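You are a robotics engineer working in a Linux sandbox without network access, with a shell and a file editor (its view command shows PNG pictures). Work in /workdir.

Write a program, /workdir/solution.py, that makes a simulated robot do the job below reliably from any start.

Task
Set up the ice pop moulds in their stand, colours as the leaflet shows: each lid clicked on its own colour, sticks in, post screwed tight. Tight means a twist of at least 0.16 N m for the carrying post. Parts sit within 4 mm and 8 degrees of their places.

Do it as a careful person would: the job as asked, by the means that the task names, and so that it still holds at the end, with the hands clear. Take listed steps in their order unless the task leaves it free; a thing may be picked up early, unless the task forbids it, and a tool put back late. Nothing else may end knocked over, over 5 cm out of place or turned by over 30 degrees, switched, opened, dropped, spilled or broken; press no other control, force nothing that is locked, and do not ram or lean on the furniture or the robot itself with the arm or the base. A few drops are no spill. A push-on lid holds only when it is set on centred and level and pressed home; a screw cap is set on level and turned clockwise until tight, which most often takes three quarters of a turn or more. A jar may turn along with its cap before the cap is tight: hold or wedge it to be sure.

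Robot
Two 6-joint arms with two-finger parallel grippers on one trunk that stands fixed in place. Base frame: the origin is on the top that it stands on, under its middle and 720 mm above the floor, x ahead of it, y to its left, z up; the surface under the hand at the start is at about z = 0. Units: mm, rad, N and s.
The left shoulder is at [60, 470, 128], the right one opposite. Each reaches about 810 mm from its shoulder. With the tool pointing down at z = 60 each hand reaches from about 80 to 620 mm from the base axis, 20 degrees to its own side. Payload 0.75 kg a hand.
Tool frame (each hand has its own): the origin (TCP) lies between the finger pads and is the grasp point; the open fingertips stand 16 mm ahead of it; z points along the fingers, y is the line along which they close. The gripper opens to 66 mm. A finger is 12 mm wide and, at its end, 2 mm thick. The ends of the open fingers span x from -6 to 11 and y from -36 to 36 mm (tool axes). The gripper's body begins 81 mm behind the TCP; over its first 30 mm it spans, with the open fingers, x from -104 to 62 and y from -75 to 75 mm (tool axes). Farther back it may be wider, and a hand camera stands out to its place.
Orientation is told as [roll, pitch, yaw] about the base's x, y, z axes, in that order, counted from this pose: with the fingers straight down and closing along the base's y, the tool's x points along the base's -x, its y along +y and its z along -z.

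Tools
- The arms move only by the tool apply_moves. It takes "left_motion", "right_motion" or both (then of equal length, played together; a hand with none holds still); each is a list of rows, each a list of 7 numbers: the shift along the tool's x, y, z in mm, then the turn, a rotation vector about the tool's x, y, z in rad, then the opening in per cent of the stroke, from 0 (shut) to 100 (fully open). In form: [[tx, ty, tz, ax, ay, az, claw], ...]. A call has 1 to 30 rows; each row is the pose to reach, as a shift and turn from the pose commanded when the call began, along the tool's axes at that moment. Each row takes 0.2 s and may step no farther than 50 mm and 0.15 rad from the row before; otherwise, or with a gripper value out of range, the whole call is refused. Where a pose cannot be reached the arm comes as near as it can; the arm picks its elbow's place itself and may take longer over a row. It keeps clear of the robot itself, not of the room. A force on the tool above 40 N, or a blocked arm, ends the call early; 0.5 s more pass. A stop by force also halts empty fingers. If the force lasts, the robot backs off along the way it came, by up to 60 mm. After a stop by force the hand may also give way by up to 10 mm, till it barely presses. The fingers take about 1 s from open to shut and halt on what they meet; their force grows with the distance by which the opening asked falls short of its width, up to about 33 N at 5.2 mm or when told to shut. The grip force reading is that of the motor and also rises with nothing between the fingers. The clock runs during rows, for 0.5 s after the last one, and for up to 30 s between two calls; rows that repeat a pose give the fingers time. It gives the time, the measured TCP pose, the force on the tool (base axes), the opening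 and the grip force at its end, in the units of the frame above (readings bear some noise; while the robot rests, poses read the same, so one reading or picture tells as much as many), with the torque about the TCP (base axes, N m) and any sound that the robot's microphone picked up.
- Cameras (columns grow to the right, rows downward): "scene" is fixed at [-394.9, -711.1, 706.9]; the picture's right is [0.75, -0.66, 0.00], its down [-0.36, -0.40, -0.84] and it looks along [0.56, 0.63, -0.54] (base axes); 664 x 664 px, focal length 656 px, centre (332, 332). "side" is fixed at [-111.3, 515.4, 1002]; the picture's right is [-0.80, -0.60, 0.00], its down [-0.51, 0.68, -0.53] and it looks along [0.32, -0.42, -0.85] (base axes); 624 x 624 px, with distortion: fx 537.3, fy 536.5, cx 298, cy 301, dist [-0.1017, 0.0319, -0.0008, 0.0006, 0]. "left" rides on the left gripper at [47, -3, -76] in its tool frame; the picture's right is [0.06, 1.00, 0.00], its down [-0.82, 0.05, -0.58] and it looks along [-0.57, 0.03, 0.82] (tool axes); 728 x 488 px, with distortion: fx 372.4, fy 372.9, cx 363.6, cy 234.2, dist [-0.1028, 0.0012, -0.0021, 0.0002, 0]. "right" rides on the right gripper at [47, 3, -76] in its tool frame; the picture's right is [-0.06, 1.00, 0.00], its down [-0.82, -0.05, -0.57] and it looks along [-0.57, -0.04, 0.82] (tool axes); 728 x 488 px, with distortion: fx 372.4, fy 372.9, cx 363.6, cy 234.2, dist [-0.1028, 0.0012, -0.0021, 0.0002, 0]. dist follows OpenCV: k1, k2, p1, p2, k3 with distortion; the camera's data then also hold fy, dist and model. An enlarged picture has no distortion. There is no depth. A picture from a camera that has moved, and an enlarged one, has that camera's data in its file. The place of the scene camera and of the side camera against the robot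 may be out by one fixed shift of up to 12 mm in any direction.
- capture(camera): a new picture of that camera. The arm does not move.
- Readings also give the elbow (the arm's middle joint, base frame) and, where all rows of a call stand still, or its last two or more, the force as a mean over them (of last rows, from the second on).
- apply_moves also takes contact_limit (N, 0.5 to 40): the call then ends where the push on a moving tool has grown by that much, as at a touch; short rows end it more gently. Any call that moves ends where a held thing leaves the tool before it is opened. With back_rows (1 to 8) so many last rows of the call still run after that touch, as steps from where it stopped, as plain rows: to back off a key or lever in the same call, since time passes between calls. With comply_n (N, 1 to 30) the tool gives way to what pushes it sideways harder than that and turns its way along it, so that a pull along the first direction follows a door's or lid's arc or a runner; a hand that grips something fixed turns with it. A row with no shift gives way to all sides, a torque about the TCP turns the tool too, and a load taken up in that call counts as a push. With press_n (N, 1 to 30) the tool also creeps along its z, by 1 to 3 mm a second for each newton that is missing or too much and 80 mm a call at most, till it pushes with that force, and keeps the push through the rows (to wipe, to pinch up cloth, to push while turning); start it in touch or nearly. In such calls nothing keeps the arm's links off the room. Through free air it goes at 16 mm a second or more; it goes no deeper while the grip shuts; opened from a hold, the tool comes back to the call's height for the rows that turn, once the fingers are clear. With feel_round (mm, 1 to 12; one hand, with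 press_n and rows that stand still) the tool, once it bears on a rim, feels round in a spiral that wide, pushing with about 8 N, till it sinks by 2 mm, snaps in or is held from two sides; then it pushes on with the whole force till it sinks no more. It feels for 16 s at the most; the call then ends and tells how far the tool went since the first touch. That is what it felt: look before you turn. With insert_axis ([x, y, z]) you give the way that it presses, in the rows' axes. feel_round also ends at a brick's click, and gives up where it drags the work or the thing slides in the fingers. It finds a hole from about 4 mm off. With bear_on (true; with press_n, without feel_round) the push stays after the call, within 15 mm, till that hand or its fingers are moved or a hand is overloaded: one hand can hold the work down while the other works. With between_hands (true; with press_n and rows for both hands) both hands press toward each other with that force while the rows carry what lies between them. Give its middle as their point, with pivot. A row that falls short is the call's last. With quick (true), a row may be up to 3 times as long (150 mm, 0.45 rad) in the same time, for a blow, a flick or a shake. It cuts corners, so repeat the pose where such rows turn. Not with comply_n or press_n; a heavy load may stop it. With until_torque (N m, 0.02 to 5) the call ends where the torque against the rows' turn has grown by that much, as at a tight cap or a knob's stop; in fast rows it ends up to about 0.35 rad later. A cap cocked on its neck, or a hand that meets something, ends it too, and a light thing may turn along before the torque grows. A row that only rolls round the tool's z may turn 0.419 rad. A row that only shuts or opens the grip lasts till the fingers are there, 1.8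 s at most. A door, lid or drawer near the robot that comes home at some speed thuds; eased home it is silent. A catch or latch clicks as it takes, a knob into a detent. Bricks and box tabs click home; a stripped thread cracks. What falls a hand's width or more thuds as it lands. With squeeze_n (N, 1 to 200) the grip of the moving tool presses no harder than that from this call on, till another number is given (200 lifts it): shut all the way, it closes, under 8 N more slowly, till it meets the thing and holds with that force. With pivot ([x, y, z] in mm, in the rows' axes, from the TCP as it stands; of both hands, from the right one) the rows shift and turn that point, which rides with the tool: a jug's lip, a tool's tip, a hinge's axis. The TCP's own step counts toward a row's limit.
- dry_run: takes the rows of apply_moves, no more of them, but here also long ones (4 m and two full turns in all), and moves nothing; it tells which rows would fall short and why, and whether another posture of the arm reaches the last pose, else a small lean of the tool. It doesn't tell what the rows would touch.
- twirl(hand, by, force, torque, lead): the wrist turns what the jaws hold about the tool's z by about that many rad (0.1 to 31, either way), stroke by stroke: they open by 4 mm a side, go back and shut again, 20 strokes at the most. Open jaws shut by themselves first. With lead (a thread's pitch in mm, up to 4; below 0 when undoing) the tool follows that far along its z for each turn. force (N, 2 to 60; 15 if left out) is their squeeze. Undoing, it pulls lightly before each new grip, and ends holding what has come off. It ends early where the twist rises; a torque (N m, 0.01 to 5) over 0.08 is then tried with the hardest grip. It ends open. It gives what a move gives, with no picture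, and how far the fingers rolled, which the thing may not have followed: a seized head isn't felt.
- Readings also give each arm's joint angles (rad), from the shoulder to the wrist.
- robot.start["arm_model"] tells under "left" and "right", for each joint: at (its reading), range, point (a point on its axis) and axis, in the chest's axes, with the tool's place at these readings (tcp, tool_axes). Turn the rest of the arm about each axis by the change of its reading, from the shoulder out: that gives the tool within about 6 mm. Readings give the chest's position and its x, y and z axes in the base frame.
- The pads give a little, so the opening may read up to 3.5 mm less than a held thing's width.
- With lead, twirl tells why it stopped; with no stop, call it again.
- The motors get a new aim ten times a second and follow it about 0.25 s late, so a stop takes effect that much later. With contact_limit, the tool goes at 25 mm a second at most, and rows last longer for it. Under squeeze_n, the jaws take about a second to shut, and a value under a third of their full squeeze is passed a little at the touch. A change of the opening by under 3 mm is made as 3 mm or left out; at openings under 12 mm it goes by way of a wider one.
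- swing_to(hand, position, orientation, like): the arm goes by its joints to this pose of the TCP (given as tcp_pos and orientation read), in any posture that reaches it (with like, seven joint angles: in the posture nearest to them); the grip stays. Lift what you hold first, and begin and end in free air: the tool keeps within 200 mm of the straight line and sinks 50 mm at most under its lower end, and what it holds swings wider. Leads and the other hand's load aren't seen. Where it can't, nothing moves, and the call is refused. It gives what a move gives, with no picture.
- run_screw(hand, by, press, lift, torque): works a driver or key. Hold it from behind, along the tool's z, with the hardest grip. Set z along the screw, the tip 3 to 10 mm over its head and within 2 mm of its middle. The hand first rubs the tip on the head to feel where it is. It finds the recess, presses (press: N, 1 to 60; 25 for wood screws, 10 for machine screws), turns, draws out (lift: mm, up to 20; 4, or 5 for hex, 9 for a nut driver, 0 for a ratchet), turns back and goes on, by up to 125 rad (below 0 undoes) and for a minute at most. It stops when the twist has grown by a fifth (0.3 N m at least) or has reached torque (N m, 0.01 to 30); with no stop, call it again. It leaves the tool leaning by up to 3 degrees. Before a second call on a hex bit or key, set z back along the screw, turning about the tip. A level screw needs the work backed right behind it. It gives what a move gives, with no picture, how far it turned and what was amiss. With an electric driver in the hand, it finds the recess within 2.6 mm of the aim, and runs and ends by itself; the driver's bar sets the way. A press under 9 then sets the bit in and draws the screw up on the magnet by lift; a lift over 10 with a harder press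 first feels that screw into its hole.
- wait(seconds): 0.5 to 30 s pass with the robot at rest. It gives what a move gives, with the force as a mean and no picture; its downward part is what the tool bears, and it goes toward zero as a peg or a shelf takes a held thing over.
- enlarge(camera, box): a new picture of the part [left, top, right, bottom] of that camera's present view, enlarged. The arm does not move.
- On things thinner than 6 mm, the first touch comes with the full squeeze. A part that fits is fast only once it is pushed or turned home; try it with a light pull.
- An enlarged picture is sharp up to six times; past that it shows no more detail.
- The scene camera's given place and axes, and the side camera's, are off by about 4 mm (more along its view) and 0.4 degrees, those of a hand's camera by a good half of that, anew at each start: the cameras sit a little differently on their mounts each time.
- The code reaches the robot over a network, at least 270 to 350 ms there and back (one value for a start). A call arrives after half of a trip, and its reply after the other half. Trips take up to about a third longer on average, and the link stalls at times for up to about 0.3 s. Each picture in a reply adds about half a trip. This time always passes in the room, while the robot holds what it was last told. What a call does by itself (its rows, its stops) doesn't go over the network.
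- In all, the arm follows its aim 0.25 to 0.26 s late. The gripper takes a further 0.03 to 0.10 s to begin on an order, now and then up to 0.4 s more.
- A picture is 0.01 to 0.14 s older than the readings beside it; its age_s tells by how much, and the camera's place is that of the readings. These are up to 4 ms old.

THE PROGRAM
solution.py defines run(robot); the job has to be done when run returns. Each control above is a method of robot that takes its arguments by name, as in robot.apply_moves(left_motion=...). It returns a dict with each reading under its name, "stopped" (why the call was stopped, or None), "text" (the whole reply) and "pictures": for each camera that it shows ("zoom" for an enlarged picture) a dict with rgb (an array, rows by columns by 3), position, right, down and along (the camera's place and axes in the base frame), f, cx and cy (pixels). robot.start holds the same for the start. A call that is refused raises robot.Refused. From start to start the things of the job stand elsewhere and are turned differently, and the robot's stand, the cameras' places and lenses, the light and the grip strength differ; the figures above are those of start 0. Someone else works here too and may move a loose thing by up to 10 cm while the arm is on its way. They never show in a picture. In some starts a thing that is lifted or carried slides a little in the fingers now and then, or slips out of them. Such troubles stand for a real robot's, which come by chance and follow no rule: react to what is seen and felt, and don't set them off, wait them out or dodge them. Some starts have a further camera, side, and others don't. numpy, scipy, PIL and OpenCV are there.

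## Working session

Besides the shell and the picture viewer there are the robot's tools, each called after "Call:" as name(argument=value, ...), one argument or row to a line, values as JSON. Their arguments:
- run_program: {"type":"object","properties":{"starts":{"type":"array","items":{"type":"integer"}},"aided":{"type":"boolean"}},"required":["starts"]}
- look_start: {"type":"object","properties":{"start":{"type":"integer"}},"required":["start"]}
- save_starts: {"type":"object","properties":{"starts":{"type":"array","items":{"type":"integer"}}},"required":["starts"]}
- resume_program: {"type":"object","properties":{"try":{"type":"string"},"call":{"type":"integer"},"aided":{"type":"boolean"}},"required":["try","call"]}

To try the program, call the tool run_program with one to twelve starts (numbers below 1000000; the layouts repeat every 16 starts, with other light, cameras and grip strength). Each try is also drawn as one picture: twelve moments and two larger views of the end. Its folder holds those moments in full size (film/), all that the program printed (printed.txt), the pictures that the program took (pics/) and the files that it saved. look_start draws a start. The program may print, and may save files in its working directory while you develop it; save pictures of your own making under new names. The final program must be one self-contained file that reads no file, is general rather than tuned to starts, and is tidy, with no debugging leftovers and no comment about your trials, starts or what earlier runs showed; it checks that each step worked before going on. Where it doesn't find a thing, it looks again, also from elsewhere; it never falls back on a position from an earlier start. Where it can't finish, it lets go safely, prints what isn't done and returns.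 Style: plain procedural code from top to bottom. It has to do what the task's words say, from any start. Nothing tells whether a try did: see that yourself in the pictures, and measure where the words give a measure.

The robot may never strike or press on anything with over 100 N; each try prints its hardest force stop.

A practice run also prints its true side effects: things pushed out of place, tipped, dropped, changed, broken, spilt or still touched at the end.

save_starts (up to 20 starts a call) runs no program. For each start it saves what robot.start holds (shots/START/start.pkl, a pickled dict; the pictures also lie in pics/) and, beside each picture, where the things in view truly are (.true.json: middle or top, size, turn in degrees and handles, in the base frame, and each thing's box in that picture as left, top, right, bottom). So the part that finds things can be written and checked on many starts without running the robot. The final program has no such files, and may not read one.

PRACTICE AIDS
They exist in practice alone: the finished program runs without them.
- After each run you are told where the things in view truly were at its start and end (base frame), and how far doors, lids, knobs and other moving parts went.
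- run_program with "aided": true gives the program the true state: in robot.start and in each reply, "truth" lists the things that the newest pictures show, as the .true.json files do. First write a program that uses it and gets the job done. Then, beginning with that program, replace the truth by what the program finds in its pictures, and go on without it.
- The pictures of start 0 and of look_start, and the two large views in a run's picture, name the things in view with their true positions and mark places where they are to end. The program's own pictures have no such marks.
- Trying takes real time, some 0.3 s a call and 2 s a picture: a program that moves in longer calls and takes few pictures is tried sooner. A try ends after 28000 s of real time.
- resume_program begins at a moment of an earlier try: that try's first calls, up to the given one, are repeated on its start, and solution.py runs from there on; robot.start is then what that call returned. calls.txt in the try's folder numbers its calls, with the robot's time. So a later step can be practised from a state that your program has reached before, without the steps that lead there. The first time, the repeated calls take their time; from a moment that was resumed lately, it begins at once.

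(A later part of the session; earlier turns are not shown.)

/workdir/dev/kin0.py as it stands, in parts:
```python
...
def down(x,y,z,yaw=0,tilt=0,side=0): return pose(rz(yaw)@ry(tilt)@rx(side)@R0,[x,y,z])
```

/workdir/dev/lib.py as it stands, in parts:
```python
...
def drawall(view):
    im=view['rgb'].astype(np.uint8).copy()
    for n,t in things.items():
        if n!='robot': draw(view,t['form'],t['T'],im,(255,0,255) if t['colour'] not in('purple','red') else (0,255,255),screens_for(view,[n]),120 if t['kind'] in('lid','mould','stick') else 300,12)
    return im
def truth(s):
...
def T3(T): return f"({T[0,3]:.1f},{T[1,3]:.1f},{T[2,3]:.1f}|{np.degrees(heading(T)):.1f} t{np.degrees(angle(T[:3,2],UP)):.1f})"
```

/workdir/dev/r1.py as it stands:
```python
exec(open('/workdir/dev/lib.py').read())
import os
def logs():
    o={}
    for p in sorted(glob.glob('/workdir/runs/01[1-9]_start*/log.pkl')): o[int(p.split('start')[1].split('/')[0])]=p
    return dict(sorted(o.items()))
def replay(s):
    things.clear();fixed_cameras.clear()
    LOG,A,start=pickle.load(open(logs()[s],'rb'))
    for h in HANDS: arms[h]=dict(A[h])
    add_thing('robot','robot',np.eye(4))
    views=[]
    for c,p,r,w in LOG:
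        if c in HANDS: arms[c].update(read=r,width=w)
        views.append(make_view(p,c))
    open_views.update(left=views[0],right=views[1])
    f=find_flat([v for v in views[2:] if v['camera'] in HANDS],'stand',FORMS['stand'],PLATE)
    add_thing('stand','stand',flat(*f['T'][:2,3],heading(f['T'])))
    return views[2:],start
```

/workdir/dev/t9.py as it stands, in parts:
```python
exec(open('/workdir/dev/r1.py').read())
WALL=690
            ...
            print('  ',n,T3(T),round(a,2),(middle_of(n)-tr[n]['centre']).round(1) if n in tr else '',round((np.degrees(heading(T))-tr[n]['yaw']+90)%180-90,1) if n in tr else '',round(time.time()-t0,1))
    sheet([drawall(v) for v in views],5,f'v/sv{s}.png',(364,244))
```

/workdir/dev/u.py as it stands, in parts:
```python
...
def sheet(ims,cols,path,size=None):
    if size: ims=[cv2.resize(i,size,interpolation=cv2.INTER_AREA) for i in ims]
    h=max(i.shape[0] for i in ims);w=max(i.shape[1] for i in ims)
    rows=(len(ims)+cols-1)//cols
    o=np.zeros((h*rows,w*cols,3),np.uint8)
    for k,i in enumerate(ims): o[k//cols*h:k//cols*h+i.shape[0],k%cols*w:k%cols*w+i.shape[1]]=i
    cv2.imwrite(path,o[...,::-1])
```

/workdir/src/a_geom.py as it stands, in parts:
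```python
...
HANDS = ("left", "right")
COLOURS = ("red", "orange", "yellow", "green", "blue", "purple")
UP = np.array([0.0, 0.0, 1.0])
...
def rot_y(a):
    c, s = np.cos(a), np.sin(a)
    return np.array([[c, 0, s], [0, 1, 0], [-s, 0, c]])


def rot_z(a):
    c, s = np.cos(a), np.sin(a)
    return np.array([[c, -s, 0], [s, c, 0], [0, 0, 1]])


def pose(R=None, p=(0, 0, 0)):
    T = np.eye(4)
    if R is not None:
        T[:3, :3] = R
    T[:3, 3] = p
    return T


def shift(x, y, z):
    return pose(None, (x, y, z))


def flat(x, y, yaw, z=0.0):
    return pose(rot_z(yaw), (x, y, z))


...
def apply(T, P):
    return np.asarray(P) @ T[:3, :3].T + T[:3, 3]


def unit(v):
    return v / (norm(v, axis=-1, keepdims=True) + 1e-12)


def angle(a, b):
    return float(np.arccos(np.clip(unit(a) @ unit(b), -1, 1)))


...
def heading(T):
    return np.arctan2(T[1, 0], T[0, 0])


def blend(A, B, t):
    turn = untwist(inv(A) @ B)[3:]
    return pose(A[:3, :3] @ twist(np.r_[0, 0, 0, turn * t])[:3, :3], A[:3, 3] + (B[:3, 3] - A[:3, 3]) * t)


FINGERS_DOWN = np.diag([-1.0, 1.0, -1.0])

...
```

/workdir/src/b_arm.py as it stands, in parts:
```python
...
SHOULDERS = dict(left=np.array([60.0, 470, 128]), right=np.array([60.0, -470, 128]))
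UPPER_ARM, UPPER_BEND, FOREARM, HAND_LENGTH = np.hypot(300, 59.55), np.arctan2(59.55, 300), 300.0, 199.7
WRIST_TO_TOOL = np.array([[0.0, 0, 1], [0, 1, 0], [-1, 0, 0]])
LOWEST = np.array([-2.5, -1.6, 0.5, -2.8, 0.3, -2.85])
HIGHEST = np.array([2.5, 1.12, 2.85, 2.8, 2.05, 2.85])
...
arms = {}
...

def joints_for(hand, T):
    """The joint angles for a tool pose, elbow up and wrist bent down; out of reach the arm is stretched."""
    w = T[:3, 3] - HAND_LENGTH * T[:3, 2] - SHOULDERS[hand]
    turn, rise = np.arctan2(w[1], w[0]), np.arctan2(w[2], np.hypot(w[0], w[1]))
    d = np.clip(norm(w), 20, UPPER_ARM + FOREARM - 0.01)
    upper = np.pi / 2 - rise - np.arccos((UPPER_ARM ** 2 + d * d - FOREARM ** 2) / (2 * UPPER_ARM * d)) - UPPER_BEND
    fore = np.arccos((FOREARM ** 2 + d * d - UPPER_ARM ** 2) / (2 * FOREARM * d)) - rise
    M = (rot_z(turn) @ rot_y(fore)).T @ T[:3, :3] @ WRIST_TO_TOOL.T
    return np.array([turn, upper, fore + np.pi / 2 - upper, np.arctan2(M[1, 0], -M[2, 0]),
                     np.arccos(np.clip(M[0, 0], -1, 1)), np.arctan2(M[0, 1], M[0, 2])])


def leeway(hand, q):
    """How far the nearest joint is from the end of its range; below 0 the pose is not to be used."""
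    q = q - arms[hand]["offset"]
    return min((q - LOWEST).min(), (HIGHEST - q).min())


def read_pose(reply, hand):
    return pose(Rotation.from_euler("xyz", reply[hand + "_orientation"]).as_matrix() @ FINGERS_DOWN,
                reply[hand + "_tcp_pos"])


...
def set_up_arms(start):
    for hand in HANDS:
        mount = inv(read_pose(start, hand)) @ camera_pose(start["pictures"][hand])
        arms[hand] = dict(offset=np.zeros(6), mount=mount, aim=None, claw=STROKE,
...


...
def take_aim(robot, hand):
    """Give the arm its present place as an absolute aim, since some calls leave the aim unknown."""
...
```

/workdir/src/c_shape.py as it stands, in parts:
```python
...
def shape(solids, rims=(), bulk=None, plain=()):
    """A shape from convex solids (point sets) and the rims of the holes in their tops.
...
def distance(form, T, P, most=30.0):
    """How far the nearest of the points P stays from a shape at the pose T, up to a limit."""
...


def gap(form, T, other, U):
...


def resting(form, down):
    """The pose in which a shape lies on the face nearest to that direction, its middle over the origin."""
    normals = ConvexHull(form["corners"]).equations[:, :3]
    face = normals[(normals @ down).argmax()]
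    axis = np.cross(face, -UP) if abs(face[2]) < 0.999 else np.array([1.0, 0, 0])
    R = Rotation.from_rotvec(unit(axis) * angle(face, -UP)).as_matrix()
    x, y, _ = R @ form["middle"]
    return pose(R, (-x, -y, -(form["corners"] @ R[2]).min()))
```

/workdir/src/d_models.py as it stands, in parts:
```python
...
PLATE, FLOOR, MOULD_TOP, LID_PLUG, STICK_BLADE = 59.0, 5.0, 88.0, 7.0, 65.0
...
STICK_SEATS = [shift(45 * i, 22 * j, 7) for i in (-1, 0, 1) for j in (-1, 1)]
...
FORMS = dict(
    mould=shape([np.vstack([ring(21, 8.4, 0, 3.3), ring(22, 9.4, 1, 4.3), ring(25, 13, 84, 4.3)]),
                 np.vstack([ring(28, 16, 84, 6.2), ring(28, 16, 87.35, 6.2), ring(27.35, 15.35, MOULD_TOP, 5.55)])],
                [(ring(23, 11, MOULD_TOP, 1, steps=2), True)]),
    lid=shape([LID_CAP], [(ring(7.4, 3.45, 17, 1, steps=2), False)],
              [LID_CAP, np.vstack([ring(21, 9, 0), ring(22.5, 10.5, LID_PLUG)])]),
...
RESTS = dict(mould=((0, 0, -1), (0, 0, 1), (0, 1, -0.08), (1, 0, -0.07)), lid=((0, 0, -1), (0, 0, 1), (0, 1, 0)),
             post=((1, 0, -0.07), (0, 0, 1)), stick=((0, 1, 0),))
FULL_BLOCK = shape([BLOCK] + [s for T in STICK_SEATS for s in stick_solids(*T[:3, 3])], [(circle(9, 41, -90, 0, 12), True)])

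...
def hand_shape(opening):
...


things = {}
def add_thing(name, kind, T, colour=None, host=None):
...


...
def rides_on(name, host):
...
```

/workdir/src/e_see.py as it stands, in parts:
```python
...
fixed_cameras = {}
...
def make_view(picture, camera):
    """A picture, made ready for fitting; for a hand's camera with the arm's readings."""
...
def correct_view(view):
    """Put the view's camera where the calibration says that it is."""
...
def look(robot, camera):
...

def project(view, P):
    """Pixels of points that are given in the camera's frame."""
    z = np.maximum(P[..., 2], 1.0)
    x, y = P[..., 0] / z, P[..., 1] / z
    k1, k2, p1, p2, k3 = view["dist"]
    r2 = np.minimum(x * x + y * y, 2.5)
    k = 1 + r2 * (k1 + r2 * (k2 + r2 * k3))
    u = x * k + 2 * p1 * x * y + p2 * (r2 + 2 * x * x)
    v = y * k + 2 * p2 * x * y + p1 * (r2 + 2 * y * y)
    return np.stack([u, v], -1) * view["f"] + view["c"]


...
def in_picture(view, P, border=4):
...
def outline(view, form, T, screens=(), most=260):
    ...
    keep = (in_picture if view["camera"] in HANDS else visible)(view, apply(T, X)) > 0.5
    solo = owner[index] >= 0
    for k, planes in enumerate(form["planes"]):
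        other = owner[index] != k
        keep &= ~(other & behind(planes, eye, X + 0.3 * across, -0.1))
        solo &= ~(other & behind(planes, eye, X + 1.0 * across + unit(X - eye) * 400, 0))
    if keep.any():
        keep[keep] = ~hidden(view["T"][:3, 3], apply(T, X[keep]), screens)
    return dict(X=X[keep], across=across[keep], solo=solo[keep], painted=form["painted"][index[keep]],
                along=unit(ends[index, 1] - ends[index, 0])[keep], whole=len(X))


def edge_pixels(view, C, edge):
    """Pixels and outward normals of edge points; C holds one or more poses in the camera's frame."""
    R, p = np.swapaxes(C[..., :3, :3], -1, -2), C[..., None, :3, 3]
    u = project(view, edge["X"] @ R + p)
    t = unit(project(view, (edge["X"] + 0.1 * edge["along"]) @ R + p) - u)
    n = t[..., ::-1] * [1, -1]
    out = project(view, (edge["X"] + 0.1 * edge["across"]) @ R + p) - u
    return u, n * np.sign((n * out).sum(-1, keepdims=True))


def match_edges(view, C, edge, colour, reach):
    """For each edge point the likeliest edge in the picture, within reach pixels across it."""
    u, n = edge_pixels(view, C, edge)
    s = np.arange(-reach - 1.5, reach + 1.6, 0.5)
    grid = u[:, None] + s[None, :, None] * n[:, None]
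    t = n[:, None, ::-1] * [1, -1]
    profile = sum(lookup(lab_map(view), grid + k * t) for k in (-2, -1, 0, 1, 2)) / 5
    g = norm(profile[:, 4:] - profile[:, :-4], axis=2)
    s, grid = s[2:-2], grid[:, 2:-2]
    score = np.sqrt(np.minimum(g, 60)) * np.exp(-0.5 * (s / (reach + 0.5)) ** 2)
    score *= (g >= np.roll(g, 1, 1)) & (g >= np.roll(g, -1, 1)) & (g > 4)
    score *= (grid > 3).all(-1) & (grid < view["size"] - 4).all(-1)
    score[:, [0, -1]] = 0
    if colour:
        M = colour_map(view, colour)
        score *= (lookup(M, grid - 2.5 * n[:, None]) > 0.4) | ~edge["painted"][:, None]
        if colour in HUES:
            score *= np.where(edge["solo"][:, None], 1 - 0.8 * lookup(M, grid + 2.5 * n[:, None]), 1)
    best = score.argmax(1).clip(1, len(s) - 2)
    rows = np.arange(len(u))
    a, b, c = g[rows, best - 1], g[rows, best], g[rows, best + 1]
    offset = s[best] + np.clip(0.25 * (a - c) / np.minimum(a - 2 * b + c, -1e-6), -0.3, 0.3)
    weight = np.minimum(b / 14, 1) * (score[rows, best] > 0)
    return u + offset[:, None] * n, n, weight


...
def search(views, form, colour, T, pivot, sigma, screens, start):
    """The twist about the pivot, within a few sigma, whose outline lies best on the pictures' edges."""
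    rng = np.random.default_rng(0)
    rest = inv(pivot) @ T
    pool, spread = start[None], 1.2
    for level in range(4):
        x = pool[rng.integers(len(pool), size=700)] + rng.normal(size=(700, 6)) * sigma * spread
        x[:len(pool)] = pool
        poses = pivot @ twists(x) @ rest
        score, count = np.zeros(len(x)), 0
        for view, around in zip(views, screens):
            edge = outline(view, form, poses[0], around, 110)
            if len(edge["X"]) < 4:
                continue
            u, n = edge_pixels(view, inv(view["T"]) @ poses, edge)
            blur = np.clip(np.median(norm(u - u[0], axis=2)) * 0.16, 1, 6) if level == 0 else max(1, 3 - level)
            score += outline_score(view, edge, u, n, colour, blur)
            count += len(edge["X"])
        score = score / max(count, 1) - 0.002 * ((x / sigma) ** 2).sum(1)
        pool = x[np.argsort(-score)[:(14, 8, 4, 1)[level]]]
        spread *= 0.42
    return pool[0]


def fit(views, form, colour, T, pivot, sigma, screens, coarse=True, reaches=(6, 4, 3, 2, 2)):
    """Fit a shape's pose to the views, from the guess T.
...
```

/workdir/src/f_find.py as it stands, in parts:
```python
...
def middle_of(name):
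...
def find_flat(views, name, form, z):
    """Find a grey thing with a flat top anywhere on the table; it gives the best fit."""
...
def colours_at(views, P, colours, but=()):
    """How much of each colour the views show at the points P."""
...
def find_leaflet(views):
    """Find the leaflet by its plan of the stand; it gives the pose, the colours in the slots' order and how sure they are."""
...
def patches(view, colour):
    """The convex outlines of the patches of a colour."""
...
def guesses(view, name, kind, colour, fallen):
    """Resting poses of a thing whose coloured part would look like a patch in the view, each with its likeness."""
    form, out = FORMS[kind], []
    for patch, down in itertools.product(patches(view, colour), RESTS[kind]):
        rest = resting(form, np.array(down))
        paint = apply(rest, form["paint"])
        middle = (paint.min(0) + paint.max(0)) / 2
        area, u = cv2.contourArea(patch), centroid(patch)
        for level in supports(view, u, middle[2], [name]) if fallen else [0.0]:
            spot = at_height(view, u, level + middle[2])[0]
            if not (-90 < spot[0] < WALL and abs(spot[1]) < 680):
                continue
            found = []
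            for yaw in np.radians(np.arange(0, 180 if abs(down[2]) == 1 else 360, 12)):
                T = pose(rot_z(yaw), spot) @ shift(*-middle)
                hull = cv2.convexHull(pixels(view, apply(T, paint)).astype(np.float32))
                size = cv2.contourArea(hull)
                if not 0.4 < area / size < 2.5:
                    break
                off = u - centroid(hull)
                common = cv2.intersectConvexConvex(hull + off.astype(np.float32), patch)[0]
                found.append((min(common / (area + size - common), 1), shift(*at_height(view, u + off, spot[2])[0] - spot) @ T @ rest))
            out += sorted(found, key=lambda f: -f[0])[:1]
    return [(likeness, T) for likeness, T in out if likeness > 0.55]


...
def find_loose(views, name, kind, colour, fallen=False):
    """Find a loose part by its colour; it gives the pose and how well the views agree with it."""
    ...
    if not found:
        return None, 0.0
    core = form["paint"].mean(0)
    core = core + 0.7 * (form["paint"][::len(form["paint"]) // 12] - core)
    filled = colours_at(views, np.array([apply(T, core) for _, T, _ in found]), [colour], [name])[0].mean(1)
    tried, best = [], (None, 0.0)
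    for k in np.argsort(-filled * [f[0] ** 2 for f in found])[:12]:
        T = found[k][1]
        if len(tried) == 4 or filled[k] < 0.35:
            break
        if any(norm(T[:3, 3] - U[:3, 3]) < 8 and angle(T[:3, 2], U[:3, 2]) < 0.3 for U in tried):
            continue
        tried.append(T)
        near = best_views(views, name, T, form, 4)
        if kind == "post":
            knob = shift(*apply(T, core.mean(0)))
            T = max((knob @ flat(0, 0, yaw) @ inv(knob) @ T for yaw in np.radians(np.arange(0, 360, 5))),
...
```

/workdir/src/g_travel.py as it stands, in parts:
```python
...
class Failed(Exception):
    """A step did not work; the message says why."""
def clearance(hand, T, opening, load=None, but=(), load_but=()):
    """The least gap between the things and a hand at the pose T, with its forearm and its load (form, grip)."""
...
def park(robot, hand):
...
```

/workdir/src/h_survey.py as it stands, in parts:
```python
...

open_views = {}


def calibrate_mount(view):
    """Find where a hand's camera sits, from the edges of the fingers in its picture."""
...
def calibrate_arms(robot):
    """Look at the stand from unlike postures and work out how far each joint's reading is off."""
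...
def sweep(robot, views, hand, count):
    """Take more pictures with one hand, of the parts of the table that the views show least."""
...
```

```bash
cd /workdir; python - <<'E'
p='src/b_arm.py';s=open(p).read()
a=s.index('def joints_for(');b=s.index('def read_pose(')
s=s[:a]+'''def joints_for(hand, T):
    """The joint angles for tool poses, elbow up and wrist bent down; out of reach the arm is stretched."""
    w = T[..., :3, 3] - HAND_LENGTH * T[..., :3, 2] - SHOULDERS[hand]
    turn, rise = np.arctan2(w[..., 1], w[..., 0]), np.arctan2(w[..., 2], np.hypot(w[..., 0], w[..., 1]))
    d = np.clip(norm(w, axis=-1), 20, UPPER_ARM + FOREARM - 0.01)
    upper = np.pi / 2 - rise - np.arccos((UPPER_ARM ** 2 + d * d - FOREARM ** 2) / (2 * UPPER_ARM * d)) - UPPER_BEND
    fore = np.arccos((FOREARM ** 2 + d * d - UPPER_ARM ** 2) / (2 * FOREARM * d)) - rise
    c, s, level, drop = np.cos(turn), np.sin(turn), np.cos(fore), np.sin(fore)
    forearm = np.stack([c * level, s * level, -drop, -s, c, 0 * c, c * drop, s * drop, level], -1)
    M = forearm.reshape(w.shape + (3,)) @ T[..., :3, :3] @ WRIST_TO_TOOL.T
    return np.stack([turn, upper, fore + np.pi / 2 - upper, np.arctan2(M[..., 1, 0], -M[..., 2, 0]),
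                     np.arccos(np.clip(M[..., 0, 0], -1, 1)), np.arctan2(M[..., 0, 1], M[..., 0, 2])], -1)


def leeway(hand, q):
    """How far the nearest joint is from the end of its range; below 0 the pose is not to be used."""
    q = q - arms[hand]["offset"]
    return np.minimum(q - LOWEST, HIGHEST - q).min(-1)


'''+s[b:]
open(p,'w').write(s)

p='src/c_shape.py';s=open(p).read()
s=s.replace('def resting(form, down):','def resting(form, *down):').replace('face = normals[(normals @ down).argmax()]','face = normals[(normals @ down).argmax()]')
open(p,'w').write(s)
p='src/d_models.py';s=open(p).read()
a=s.index('RESTS = ');b=s.index('FULL_BLOCK')
s=s[:a]+'''RESTS = {kind: [resting(FORMS[kind], *down) for down in ways] for kind, ways in dict(
    mould=((0, 0, -1), (0, 1, -0.08), (1, 0, -0.07), (0, 0, 1)), lid=((0, 0, -1), (0, 1, 0), (0, 0, 1)),
    post=((1, 0, -0.07), (0, 0, 1)), stick=((0, 1, 0),)).items()}
'''+s[b:]
open(p,'w').write(s)
p='src/f_find.py';s=open(p).read()
s=s.replace('''    for patch, down in itertools.product(patches(view, colour), RESTS[kind]):
        rest = resting(form, np.array(down))
''','''    rests = RESTS[kind][:1] if kind == "lid" and not fallen else RESTS[kind]
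    for patch, rest in itertools.product(patches(view, colour), rests):
''').replace('abs(down[2]) == 1','abs(rest[2, 2]) > 0.999').replace('if len(tried) == 4 or filled[k] < 0.35:','if len(tried) == 4 or filled[k] < 0.35 or (best[1] > 1.05 and not fallen):')
open(p,'w').write(s)

p='src/e_see.py';s=open(p).read()
s=s.replace('''    z = np.maximum(P[..., 2], 1.0)
    x, y = P[..., 0] / z, P[..., 1] / z
    k1, k2, p1, p2, k3 = view["dist"]
''','''    z = np.maximum(P[..., 2], 1.0)
    x, y = P[..., 0] / z, P[..., 1] / z
    k1, k2, p1, p2, k3 = view["dist"].tolist()
''').replace('''    return np.stack([u, v], -1) * view["f"] + view["c"]''','''    (fx, fy), (cx, cy) = view["f"].tolist(), view["c"].tolist()
    return np.stack([u * fx + cx, v * fy + cy], -1)''')
a=s.index('def edge_pixels(');b=s.index('def match_edges(')
s=s[:a]+'''def edge_pixels(view, C, edge):
    """Pixels and outward normals of edge points; C holds one or more poses in the camera's frame."""
    X = np.stack([edge["X"], edge["X"] + 0.2 * edge["along"]]).astype(np.float32)
    C = C.astype(np.float32)
    u, ahead = (project(view, P @ np.swapaxes(C[..., :3, :3], -1, -2) + C[..., None, :3, 3]) for P in X)
    du, dv = np.moveaxis(ahead - u, -1, 0)
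    return u, np.stack([dv, -du], -1) / (np.hypot(du, dv) + 1e-6)[..., None]


'''+s[b:]
s=s.replace('''    return dict(X=X[keep], across=across[keep], solo=solo[keep], painted=form["painted"][index[keep]],
                along=unit(ends[index, 1] - ends[index, 0])[keep], whole=len(X))''','''    return dict(X=X[keep], along=unit(np.cross(X - eye, across))[keep], solo=solo[keep],
                painted=form["painted"][index[keep]], whole=len(X))''')
open(p,'w').write(s)

p='src/h_survey.py';s=open(p).read().rstrip()+'\n'
s+='''

def align_fixed(view):
    """Put a fixed camera's place right by the stand in its picture."""
    T = things["stand"]["T"]
    found = fit([view], FORMS["stand"], None, T, view["T"], (7, 7, 9, 0.005, 0.005, 0.005), [[]])
    if found["quality"] > 0.6:
        fixed_cameras[view["camera"]] = T @ inv(found["T"]) @ view["T"]
    correct_view(view)


def face_stand(views):
    """Turn the stand's frame so that its y points to its front: the side with the blue label, else the nearer one."""
    T = things["stand"]["T"]
    if T[0, 1] > 0:
        T = T @ HALF_TURN
    label = np.array([(x, 72, z) for x in range(-40, 41, 5) for z in (9, 13, 17, 21)])
    near, far = (colours_at(views, apply(U, label), ["blue"], []).mean() for U in (T, T @ HALF_TURN))
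    things["stand"]["T"] = T @ HALF_TURN if far > 2 * near + 0.1 else T


def find_the_rest(views):
    """Enter those things that the views show and that are not known yet; it gives the names of the missing ones."""
    missing = []
    for name, form, z in (("block", FULL_BLOCK, 41), ("tray", FORMS["tray"], 23)):
        if name not in things:
            found = find_flat(views, name, form, z)
            if found["quality"] > 0.75 and found["seen"] > 0.3:
                add_thing(name, name, level(found["T"]))
            else:
                missing.append(name)
    if "block" in things and "stick 1" not in things:
        for k, seat in enumerate(STICK_SEATS):
            add_thing("stick %d" % (k + 1), "stick", things["block"]["T"] @ seat, None, "block")
    for name, kind, colour in [(c + " " + kind, kind, c) for kind in ("mould", "lid") for c in COLOURS] + [("post", "post", "dark")]:
        if name not in things:
            T, sure = find_loose(views, name, kind, colour)
            if sure > SURE[kind]:
                add_thing(name, kind, T, colour)
            else:
                missing.append(name)
    return missing


def survey(robot):
    """Calibrate the cameras and arms and find all things; it gives the colours in the order of the slots."""
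    set_up_arms(robot.start)
    add_thing("robot", "robot", np.eye(4))
    for hand in HANDS:
        take_aim(robot, hand)
        calibrate_mount(make_view(robot.start["pictures"][hand], hand))
        park(robot, hand)
        if hand not in open_views and not calibrate_mount(look(robot, hand)):
            raise Failed("the %s hand's camera cannot make out the fingers" % hand)
    fixed = [look(robot, camera) for camera in robot.start["pictures"] if camera not in HANDS]
    found = max((find_flat([view], "stand", FORMS["stand"], PLATE) for view in fixed), key=lambda f: f["quality"] * f["seen"] ** 0.5)
    add_thing("stand", "stand", level(found["T"]))
    views = calibrate_arms(robot)
    for view in fixed:
        align_fixed(view)
    views += fixed
    order = None
    for count in (4, 3, 3):
        for hand in HANDS[::-1]:
            sweep(robot, views, hand, count)
        if order is None:
            T, colours, sure = find_leaflet(views)
            if sure < 0.5:
                continue
            order = colours
            add_thing("leaflet", "leaflet", level(T))
            face_stand(views)
        missing = find_the_rest(views)
        if not missing:
            return order
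    if order is None:
        raise Failed("the leaflet cannot be read")
    print("not found:", ", ".join(missing))
    return order


'''
s=s.replace('open_views = {}\n','SURE = dict(mould=0.65, lid=0.65, post=0.45, stick=0.45)\n\nopen_views = {}\n')
open(p,'w').write(s)
p='src/a_geom.py';s=open(p).read()
s=s.replace('''def blend(''','''def level(T):
    return flat(*T[:2, 3], heading(T))


def blend(''').replace('FINGERS_DOWN = ','HALF_TURN = flat(0, 0, np.pi)\nFINGERS_DOWN = ')
open(p,'w').write(s)
for p in ('src/b_arm.py',):
    s=open(p).read().replace('level, drop','run, drop').replace('c * level, s * level','c * run, s * run').replace('s * drop, level]','s * drop, run]').replace(' run, drop',' flatness, drop').replace('* run','* flatness').replace('drop, run]','drop, flatness]');open(p,'w').write(s)
p='src/f_find.py';s=open(p).read()
s=s.replace('for level in supports','for floor in supports').replace('u, level + middle[2]','u, floor + middle[2]');open(p,'w').write(s)
p='src/e_see.py';s=open(p).read()
s=s.replace('for level in range(4)','for stage in range(4)').replace('if level == 0 else max(1, 3 - level)','if stage == 0 else max(1, 3 - stage)').replace('[level]]]','[stage]]]');open(p,'w').write(s)
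E
cat > src/i_plan.py <<'E'
# ---------------------------------------------------------------- choosing grips

GRIP_HEIGHT = dict(mould=86, lid=12.5, stick=94, post=68)
TIPS_PAST = dict(mould=10, lid=3, stick=10, post=7)
WIDTHS = dict(mould=(56, 32), lid=(56, 32), stick=(19.6, 7.8), post=(None, 16))
DEPTH = dict(mould=PLATE - FLOOR, lid=LID_PLUG, stick=STICK_BLADE, post=12.0)
PAD_MIDDLE, SPARE, HOVER, BACK = 4.0, 10.0, 22.0, 50.0


def pad_point(kind):
    return np.array([PAD_MIDDLE, 0, 16 - TIPS_PAST[kind]])


@functools.lru_cache(None)
def grips(kind):
    """The ways to hold a part: (hand, the tool's pose in the part's frame, width, cost)."""
    found = []
    tilts = (52, 60, 68, 76, 90, 110) if kind == "post" else (0, 5, 10, 16, 24, 34, 45, 57, 70, 90, 110, 135, 157, 180)
    for axis, sign, tilt in itertools.product((0, 1), (1, -1), sorted({s * t for t in tilts for s in (1, -1)} - {-180})):
        width = WIDTHS[kind][axis]
        if width is None:
            continue
        R = rot_z(np.pi / 2 * (sign - axis * sign if axis == 0 else 1 - sign)) @ rot_y(np.radians(tilt)) @ FINGERS_DOWN
        G = pose(R, (0, 0, GRIP_HEIGHT[kind])) @ shift(*-pad_point(kind))
        if gap(hand_shape(round(width + SPARE)), G, FORMS[kind], np.eye(4)) > 1.5:
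            found += [(hand, G, width, 0.2 * (width > 50)) for hand in HANDS]
    return found


def blindness(hand, kind, G):
    """The cost of a grip in which the hand's camera does not see the part's foot and what lies under it."""
    camera = G @ arms[hand]["mount"]
    view = dict(open_views[hand], T=camera)
    along_stick = kind == "stick" and angle(camera[:3, 3], UP) < 0.12
    return 2.5 * (along_stick or not in_picture(view, np.array([(0, 0, 0), (0, 0, -15)]), 20).all())


def seat_pose(place):
    """A place is (host, the pose in the host's frame), or with no host a pose on the table."""
    host, T = place
    return things[host]["T"] @ T if host else T


def probes(kind, place, G):
    """The tool's poses for taking or leaving a part: at it, backed off, and lifted."""
    at = seat_pose(place) @ G
    lift = (DEPTH[kind] if place[0] else 0) + HOVER
    return np.array([at, at @ shift(0, 0, -BACK / 2), at @ shift(0, 0, -BACK), shift(0, 0, lift) @ at])


def reach_cost(hand, tools):
    least = leeway(hand, joints_for(hand, tools)).min(0)
    lean = np.arccos(np.clip(-tools[0, :, 2, 2], -1, 1))
    return np.where((least > 0.02) & (lean < 1.4), 3 * np.maximum(0.2 - least, 0) + (lean / 0.75) ** 2, np.inf)


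def crowding_cost(name, place, hand, G, width):
    but = [other for other in things if rides_on(other, name)]
    least = 8.0
    for T in probes(things[name]["kind"], place, G):
        least = min(least, clearance(hand, T, width + SPARE, None, but))
        if least < 1:
            return np.inf
    return 0.06 * (8 - least) ** 2


def table_places(name):
    """Free places on the table, between the two arms, where a part can be put down to be gripped anew."""
    kind, form = things[name]["kind"], things[name]["form"]
    rests = RESTS[kind][:2] if kind == "lid" and things[name]["T"][2, 2] < -0.5 else RESTS[kind][:1]
    others = [t for other, t in things.items() if other != name]
    spots = list(itertools.product(range(110, 171, 30), range(-120, 121, 30)))
    spots += list(itertools.product((110, 190, 270, 350, 430), (-360, -270, -190, 190, 270, 360)))
    places = []
    for (x, y), rest in itertools.product(spots, rests):
        column = np.array([(x, y, 5.0), (x, y, 50.0)])
        room = min(distance(t["form"], t["T"], column, 90.0) for t in others)
        for yaw in np.radians(np.arange(0, 360, 30)) if room > 30 else ():
            T = flat(x, y, yaw) @ rest
            if room > norm(apply(rest, form["corners"])[:, :2], axis=1).max() + 14 or \
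                    min(gap(form, T, t["form"], t["T"]) for t in others) > 14:
                places.append((None, T))
    return places


def cheapest_chain(cost, goals, relay):
    """The cheapest row of (place, grip) entries that leads from the first place to one of the next so many."""
    held, chains = cost[0], [[(0, g)] for g in range(cost.shape[1])]
    best = (np.inf, None)
    for _ in range(3):
        total = held + cost
        via, arrival = total.argmin(1), total.min(1)
        p = 1 + arrival[1:goals + 1].argmin()
        if arrival[p] < best[0]:
            best = (arrival[p], chains[via[p]] + [(p, via[p])])
        arrival[:goals + 1] = np.inf
        total = arrival[:, None] + cost + relay
        held = total.min(0)
        chains = [chains[via[p]] + [(p, via[p]), (p, g)] for g, p in enumerate(total.argmin(0))]
    return best


def plan(name, goals, relays):
    """The first leg of the best way to bring a part to one of the goals: (cost, hand, grip, width, place)."""
    thing = things[name]
    kind = thing["kind"]
    choices = grips(kind) + [(hand, inv(arm["grip"]), arm["width"] + 2, 0) for hand, arm in arms.items() if arm["holds"] == name]
    here = (thing["host"], inv(things[thing["host"]]["T"]) @ thing["T"] if thing["host"] else thing["T"])
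    blind = np.array([blindness(hand, kind, G) for hand, G, _, _ in choices])
    G, left = np.array([c[1] for c in choices]), np.array([c[0] == "left" for c in choices])
    rows, crowding = [], {}
    for places in ([here] + goals, None):
        places = places or [here] + goals + relays + table_places(name)
        for place in places[len(rows):]:
            row = np.array([c[3] for c in choices]) + (blind if place[0] and rows else 0)
            row[left] += reach_cost("left", probes(kind, place, G[left]))
            row[~left] += reach_cost("right", probes(kind, place, G[~left]))
            rows.append(row)
        cost = np.array(rows)
        if len(choices) > len(grips(kind)):
            cost[0], cost[0, -1], crowding[0, len(choices) - 1] = np.inf, 0, 0
        for entry, more in crowding.items():
            cost[entry] += more
        while True:
            total, chain = cheapest_chain(cost, len(goals), 1.5)
            unknown = [entry for entry in chain or () if entry not in crowding]
            if not unknown:
                break
            p, g = unknown[0] if unknown[0][0] == 0 else unknown[-1]
            crowding[p, g] = crowding_cost(name, places[p], *choices[g][:3])
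            cost[p, g] += crowding[p, g]
            total = None
        if total < 2.2:
            break
    if chain is None:
        raise Failed("no hand can bring the %s to its place" % name)
    return (total, *choices[chain[0][1]][:3], places[chain[1][0]])


E
cat > dev/t10.py <<'E'
exec(open('/workdir/dev/r1.py').read())
for s in ([int(a) for a in sys.argv[1:]] or logs()):
    views,start=replay(s);t0=time.time()
    for v in views:
        if v['camera'] not in HANDS: align_fixed(v)
    T,order,sure=find_leaflet(views);add_thing('leaflet','leaflet',level(T));face_stand(views)
    print(s,T3(things['stand']['T']),order==list(COLOURS),round(sure,2),find_the_rest(views),round(time.time()-t0))
    tr,st=truth(s)
    print('  ',[ (n,(middle_of(n)-tr[n]['centre']).round().tolist(),round((np.degrees(heading(things[n]['T']))-tr[n]['yaw']+90)%180-90)) for n in tr if n in things and (norm(middle_of(n)-tr[n]['centre'])>8 or abs((np.degrees(heading(things[n]['T']))-tr[n]['yaw']+90)%180-90)>4)], T3(things['post']['T']))
    pickle.dump((things,arms,open_views,fixed_cameras),open(f'dev/world{s}.pkl','wb'))
    sheet([drawall(v) for v in views],5,f'v/sv{s}.png',(364,244))
E
(python dev/t10.py 0 3 4 12 > /tmp/a.txt 2>&1 & python dev/t10.py 5 7 10; wait; cat /tmp/a.txt)
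```

```text
5 (272.4,17.9,0.0|89.2 t0.0) True 0.75 [] 56
   [('yellow lid', [-7.0, -3.0, -2.0], -1)] (-5.5,-84.9,8.0|-17.8 t86.1)
7 (277.1,68.2,0.0|90.1 t0.0) True 0.84 [] 60
   [] (127.3,-76.9,7.7|-17.0 t86.4)
10 (272.7,-33.1,0.0|89.9 t0.0) True 0.92 [] 54
   [] (517.7,-409.3,7.8|-145.2 t86.2)
0 (275.1,68.0,0.0|89.2 t0.0) True 0.85 [] 55
   [] (269.4,-491.1,7.7|117.2 t86.1)
3 (277.5,-31.0,0.0|89.5 t0.0) True 0.88 [] 60
   [('yellow lid', [-1.0, -1.0, -1.0], -8)] (123.3,3.0,7.3|141.0 t86.2)
4 (268.1,19.6,0.0|89.9 t0.0) True 0.71 [] 59
   [('green mould', [-5.0, -2.0, 0.0], -8), ('red lid', [-9.0, -2.0, -2.0], -2), ('orange lid', [-8.0, 4.0, -2.0], 0), ('green lid', [-8.0, -3.0, -2.0], 0)] (469.5,-56.1,7.7|-46.6 t85.8)
12 (268.9,-29.3,0.0|90.2 t0.0) True 0.79 ['post'] 31
Traceback (most recent call last):
  File "/workdir/dev/t10.py", line 9, in <module>
    print('  ',[ (n,(middle_of(n)-tr[n]['centre']).round().tolist(),round((np.degrees(heading(things[n]['T']))-tr[n]['yaw']+90)%180-90)) for n in tr if n in things and (norm(middle_of(n)-tr[n]['centre'])>8 or abs((np.degrees(heading(things[n]['T']))-tr[n]['yaw']+90)%180-90)>4)], T3(things['post']['T']))
                                                                                                                                                                                                                                                                                           ~~~~~~^^^^^^^^
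KeyError: 'post'
```

```bash
cd /workdir; cat > dev/t11.py <<'E'
exec(open('/workdir/dev/r1.py').read())
s=int(sys.argv[1]);views,start=replay(s)
for v in views:
    if v['camera'] not in HANDS: align_fixed(v)
T,order,sure=find_leaflet(views);add_thing('leaflet','leaflet',level(T));face_stand(views)
print(find_the_rest(views))
g=[(round(l,2),apply(T,[0,0,110]).round().tolist(),k) for k,v in enumerate(views) for l,T in guesses(v,'post','post','dark',False)]
print(g);T,a=find_loose(views,'post','post','dark');print(T is not None and T3(T),a)
pickle.dump((things,arms,open_views,fixed_cameras),open(f'dev/world{s}.pkl','wb'))
sheet([drawall(v) for v in views[6:18]],4,f'v/a.png',(455,305))
E
python dev/t11.py 12
```

```text
['post']
[(0.58, [201.0, -242.0, 15.0], 0), (0.57, [200.0, -240.0, 14.0], 0), (0.82, [297.0, -60.0, 15.0], 0), (0.76, [295.0, -56.0, 14.0], 0), (0.75, [317.0, 200.0, 15.0], 0), (0.69, [315.0, 205.0, 14.0], 0), (0.7, [247.0, 200.0, 15.0], 0), (0.64, [244.0, 205.0, 14.0], 0), (0.71, [317.0, 270.0, 15.0], 0), (0.65, [314.0, 276.0, 14.0], 0), (0.68, [246.0, 271.0, 15.0], 0), (0.62, [244.0, 276.0, 14.0], 0), (0.68, [316.0, 342.0, 15.0], 0), (0.63, [314.0, 347.0, 14.0], 0), (0.64, [246.0, 341.0, 15.0], 0), (0.58, [243.0, 346.0, 14.0], 0), (0.57, [249.0, 328.0, 15.0], 1), (0.55, [322.0, 326.0, 15.0], 1), (0.59, [249.0, 258.0, 15.0], 1), (0.56, [251.0, 257.0, 14.0], 1), (0.56, [322.0, 256.0, 15.0], 1), (0.59, [251.0, 186.0, 15.0], 1), (0.58, [251.0, 187.0, 14.0], 1), (0.58, [322.0, 186.0, 15.0], 1), (0.55, [322.0, 187.0, 14.0], 1), (0.6, [242.0, 33.0, 15.0], 1), (0.59, [242.0, 33.0, 14.0], 1), (0.59, [324.0, 31.0, 15.0], 1), (0.58, [324.0, 31.0, 14.0], 1), (0.63, [241.0, -56.0, 15.0], 1), (0.62, [242.0, -55.0, 14.0], 1), (0.6, [324.0, -58.0, 15.0], 1), (0.61, [324.0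, -58.0, 14.0], 1), (0.66, [241.0, -145.0, 15.0], 1), (0.65, [242.0, -145.0, 14.0], 1), (0.67, [327.0, -143.0, 15.0], 1), (0.65, [327.0, -143.0, 14.0], 1), (0.71, [524.0, -110.0, 15.0], 1), (0.65, [527.0, -111.0, 14.0], 1), (0.82, [527.0, -157.0, 15.0], 1), (0.81, [530.0, -160.0, 14.0], 1), (0.68, [516.0, -199.0, 15.0], 1), (0.58, [518.0, -200.0, 14.0], 1), (0.71, [251.0, 269.0, 15.0], 2), (0.69, [251.0, 269.0, 14.0], 2), (0.73, [251.0, 337.0, 15.0], 2), (0.69, [253.0, 338.0, 14.0], 2), (0.7, [32.0, 253.0, 15.0], 3), (0.64, [31.0, 253.0, 14.0], 3), (0.59, [251.0, 191.0, 15.0], 3), (0.56, [249.0, 192.0, 14.0], 3), (0.6, [322.0, 333.0, 15.0], 3), (0.61, [323.0, 334.0, 14.0], 3), (0.61, [319.0, 262.0, 15.0], 3), (0.62, [321.0, 263.0, 14.0], 3), (0.58, [319.0, 191.0, 15.0], 3), (0.55, [321.0, 192.0, 14.0], 3), (0.56, [315.0, -50.0, 15.0], 3), (0.56, [315.0, -49.0, 14.0], 3), (0.79, [251.0, 338.0, 15.0], 4), (0.78, [252.0, 339.0, 14.0], 4), (0.71, [251.0, 267.0, 15.0], 4), (0.7, [251.0, 267.0, 14.0], 4), (0.63, [322.0, 195.0, 15.0], 4), (0.6, [323.0, 195.0, 14.0], 4), (0.64, [251.0, 195.0, 15.0], 4), (0.64, [251.0, 195.0, 14.0], 4), (0.7, [218.0, -168.0, 15.0], 5), (0.64, [215.0, -171.0, 14.0], 5), (0.56, [209.0, -50.0, 15.0], 5), (0.56, [311.0, -54.0, 15.0], 5), (0.55, [311.0, -54.0, 14.0], 5), (0.69, [565.0, -26.0, 15.0], 5), (0.63, [567.0, -28.0, 14.0], 5), (0.76, [547.0, -178.0, 15.0], 6), (0.72, [549.0, -182.0, 14.0], 6), (0.78, [238.0, -73.0, 15.0], 6), (0.77, [239.0, -75.0, 14.0], 6), (0.64, [238.0, 23.0, 15.0], 6), (0.63, [238.0, 23.0, 14.0], 6), (0.63, [571.0, 310.0, 15.0], 7), (0.58, [573.0, 314.0, 14.0], 7), (0.67, [531.0, -136.0, 15.0], 7), (0.6, [535.0, -138.0, 14.0], 7), (0.62, [-18.0, -529.0, 15.0], 8), (0.57, [-19.0, -534.0, 14.0], 8), (0.61, [400.0, -147.0, 15.0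], 8), (0.59, [402.0, -148.0, 14.0], 8), (0.56, [244.0, -141.0, 15.0], 8), (0.62, [322.0, 196.0, 15.0], 8), (0.57, [323.0, 196.0, 14.0], 8), (0.7, [248.0, 198.0, 15.0], 9), (0.7, [247.0, 198.0, 14.0], 9), (0.77, [247.0, 269.0, 15.0], 9), (0.76, [247.0, 270.0, 14.0], 9), (0.87, [249.0, 337.0, 15.0], 9), (0.78, [247.0, 340.0, 14.0], 9), (0.64, [308.0, 66.0, 15.0], 9), (0.65, [310.0, 66.0, 14.0], 9), (0.7, [319.0, 198.0, 15.0], 9), (0.71, [319.0, 198.0, 14.0], 9), (0.77, [319.0, 269.0, 15.0], 9), (0.77, [319.0, 270.0, 14.0], 9), (0.84, [317.0, 339.0, 15.0], 9), (0.83, [319.0, 342.0, 14.0], 9), (0.65, [573.0, 11.0, 15.0], 10), (0.62, [576.0, 13.0, 14.0], 10), (0.58, [255.0, -4.0, 15.0], 10), (0.61, [320.0, 345.0, 15.0], 11), (0.55, [321.0, 352.0, 14.0], 11), (0.65, [251.0, 345.0, 15.0], 11), (0.59, [250.0, 352.0, 14.0], 11), (0.69, [320.0, 272.0, 15.0], 11), (0.62, [322.0, 278.0, 14.0], 11), (0.68, [252.0, 273.0, 15.0], 11), (0.61, [250.0, 279.0, 14.0], 11), (0.81, [320.0, 200.0, 15.0], 11), (0.72, [322.0, 205.0, 14.0], 11), (0.78, [252.0, 201.0, 15.0], 11), (0.7, [250.0, 206.0, 14.0], 11), (0.6, [671.0, -15.0, 15.0], 11), (0.56, [676.0, -13.0, 14.0], 11), (0.79, [316.0, 15.0, 15.0], 11), (0.77, [316.0, 17.0, 14.0], 11), (0.58, [528.0, -121.0, 15.0], 11), (0.65, [316.0, -82.0, 15.0], 11), (0.64, [316.0, -81.0, 14.0], 11), (0.58, [523.0, -167.0, 15.0], 11), (0.6, [477.0, 32.0, 15.0], 12), (0.55, [478.0, 38.0, 14.0], 12), (0.74, [292.0, -73.0, 15.0], 13), (0.69, [291.0, -71.0, 14.0], 13), (0.62, [427.0, -181.0, 15.0], 13), (0.56, [426.0, -179.0, 14.0], 13), (0.57, [212.0, -79.0, 15.0], 14), (0.6, [250.0, -353.0, 15.0], 15), (0.6, [251.0, -353.0, 14.0], 15), (0.76, [572.0, 47.0, 15.0], 16), (0.73, [573.0, 50.0, 14.0], 16), (0.67, [552.0, 6.0, 15.0], 16), (0.59, [553.0, 8.0, 14.0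], 16), (0.56, [520.0, -136.0, 15.0], 16), (0.61, [540.0, 41.0, 15.0], 16), (0.59, [541.0, 43.0, 14.0], 16), (0.73, [250.0, 181.0, 15.0], 17), (0.73, [250.0, 181.0, 14.0], 17), (0.73, [322.0, 182.0, 15.0], 17), (0.74, [322.0, 181.0, 14.0], 17), (0.66, [251.0, 255.0, 15.0], 17), (0.68, [250.0, 254.0, 14.0], 17), (0.66, [321.0, 255.0, 15.0], 17), (0.67, [322.0, 254.0, 14.0], 17), (0.61, [251.0, 327.0, 15.0], 17), (0.62, [250.0, 326.0, 14.0], 17), (0.6, [320.0, 327.0, 15.0], 17), (0.61, [322.0, 326.0, 14.0], 17), (0.58, [292.0, 6.0, 15.0], 18), (0.78, [302.0, 82.0, 15.0], 18), (0.76, [302.0, 79.0, 14.0], 18), (0.67, [245.0, 181.0, 15.0], 18), (0.64, [244.0, 181.0, 14.0], 18), (0.68, [316.0, 183.0, 15.0], 18), (0.66, [316.0, 183.0, 14.0], 18), (0.62, [316.0, 255.0, 15.0], 18), (0.6, [316.0, 256.0, 14.0], 18), (0.61, [320.0, 324.0, 15.0], 18), (0.6, [318.0, 324.0, 14.0], 18), (0.56, [221.0, 93.0, 15.0], 19), (0.55, [224.0, 92.0, 14.0], 19), (0.62, [40.0, 256.0, 15.0], 21), (0.56, [317.0, 187.0, 15.0], 21)]
False 0.0
```

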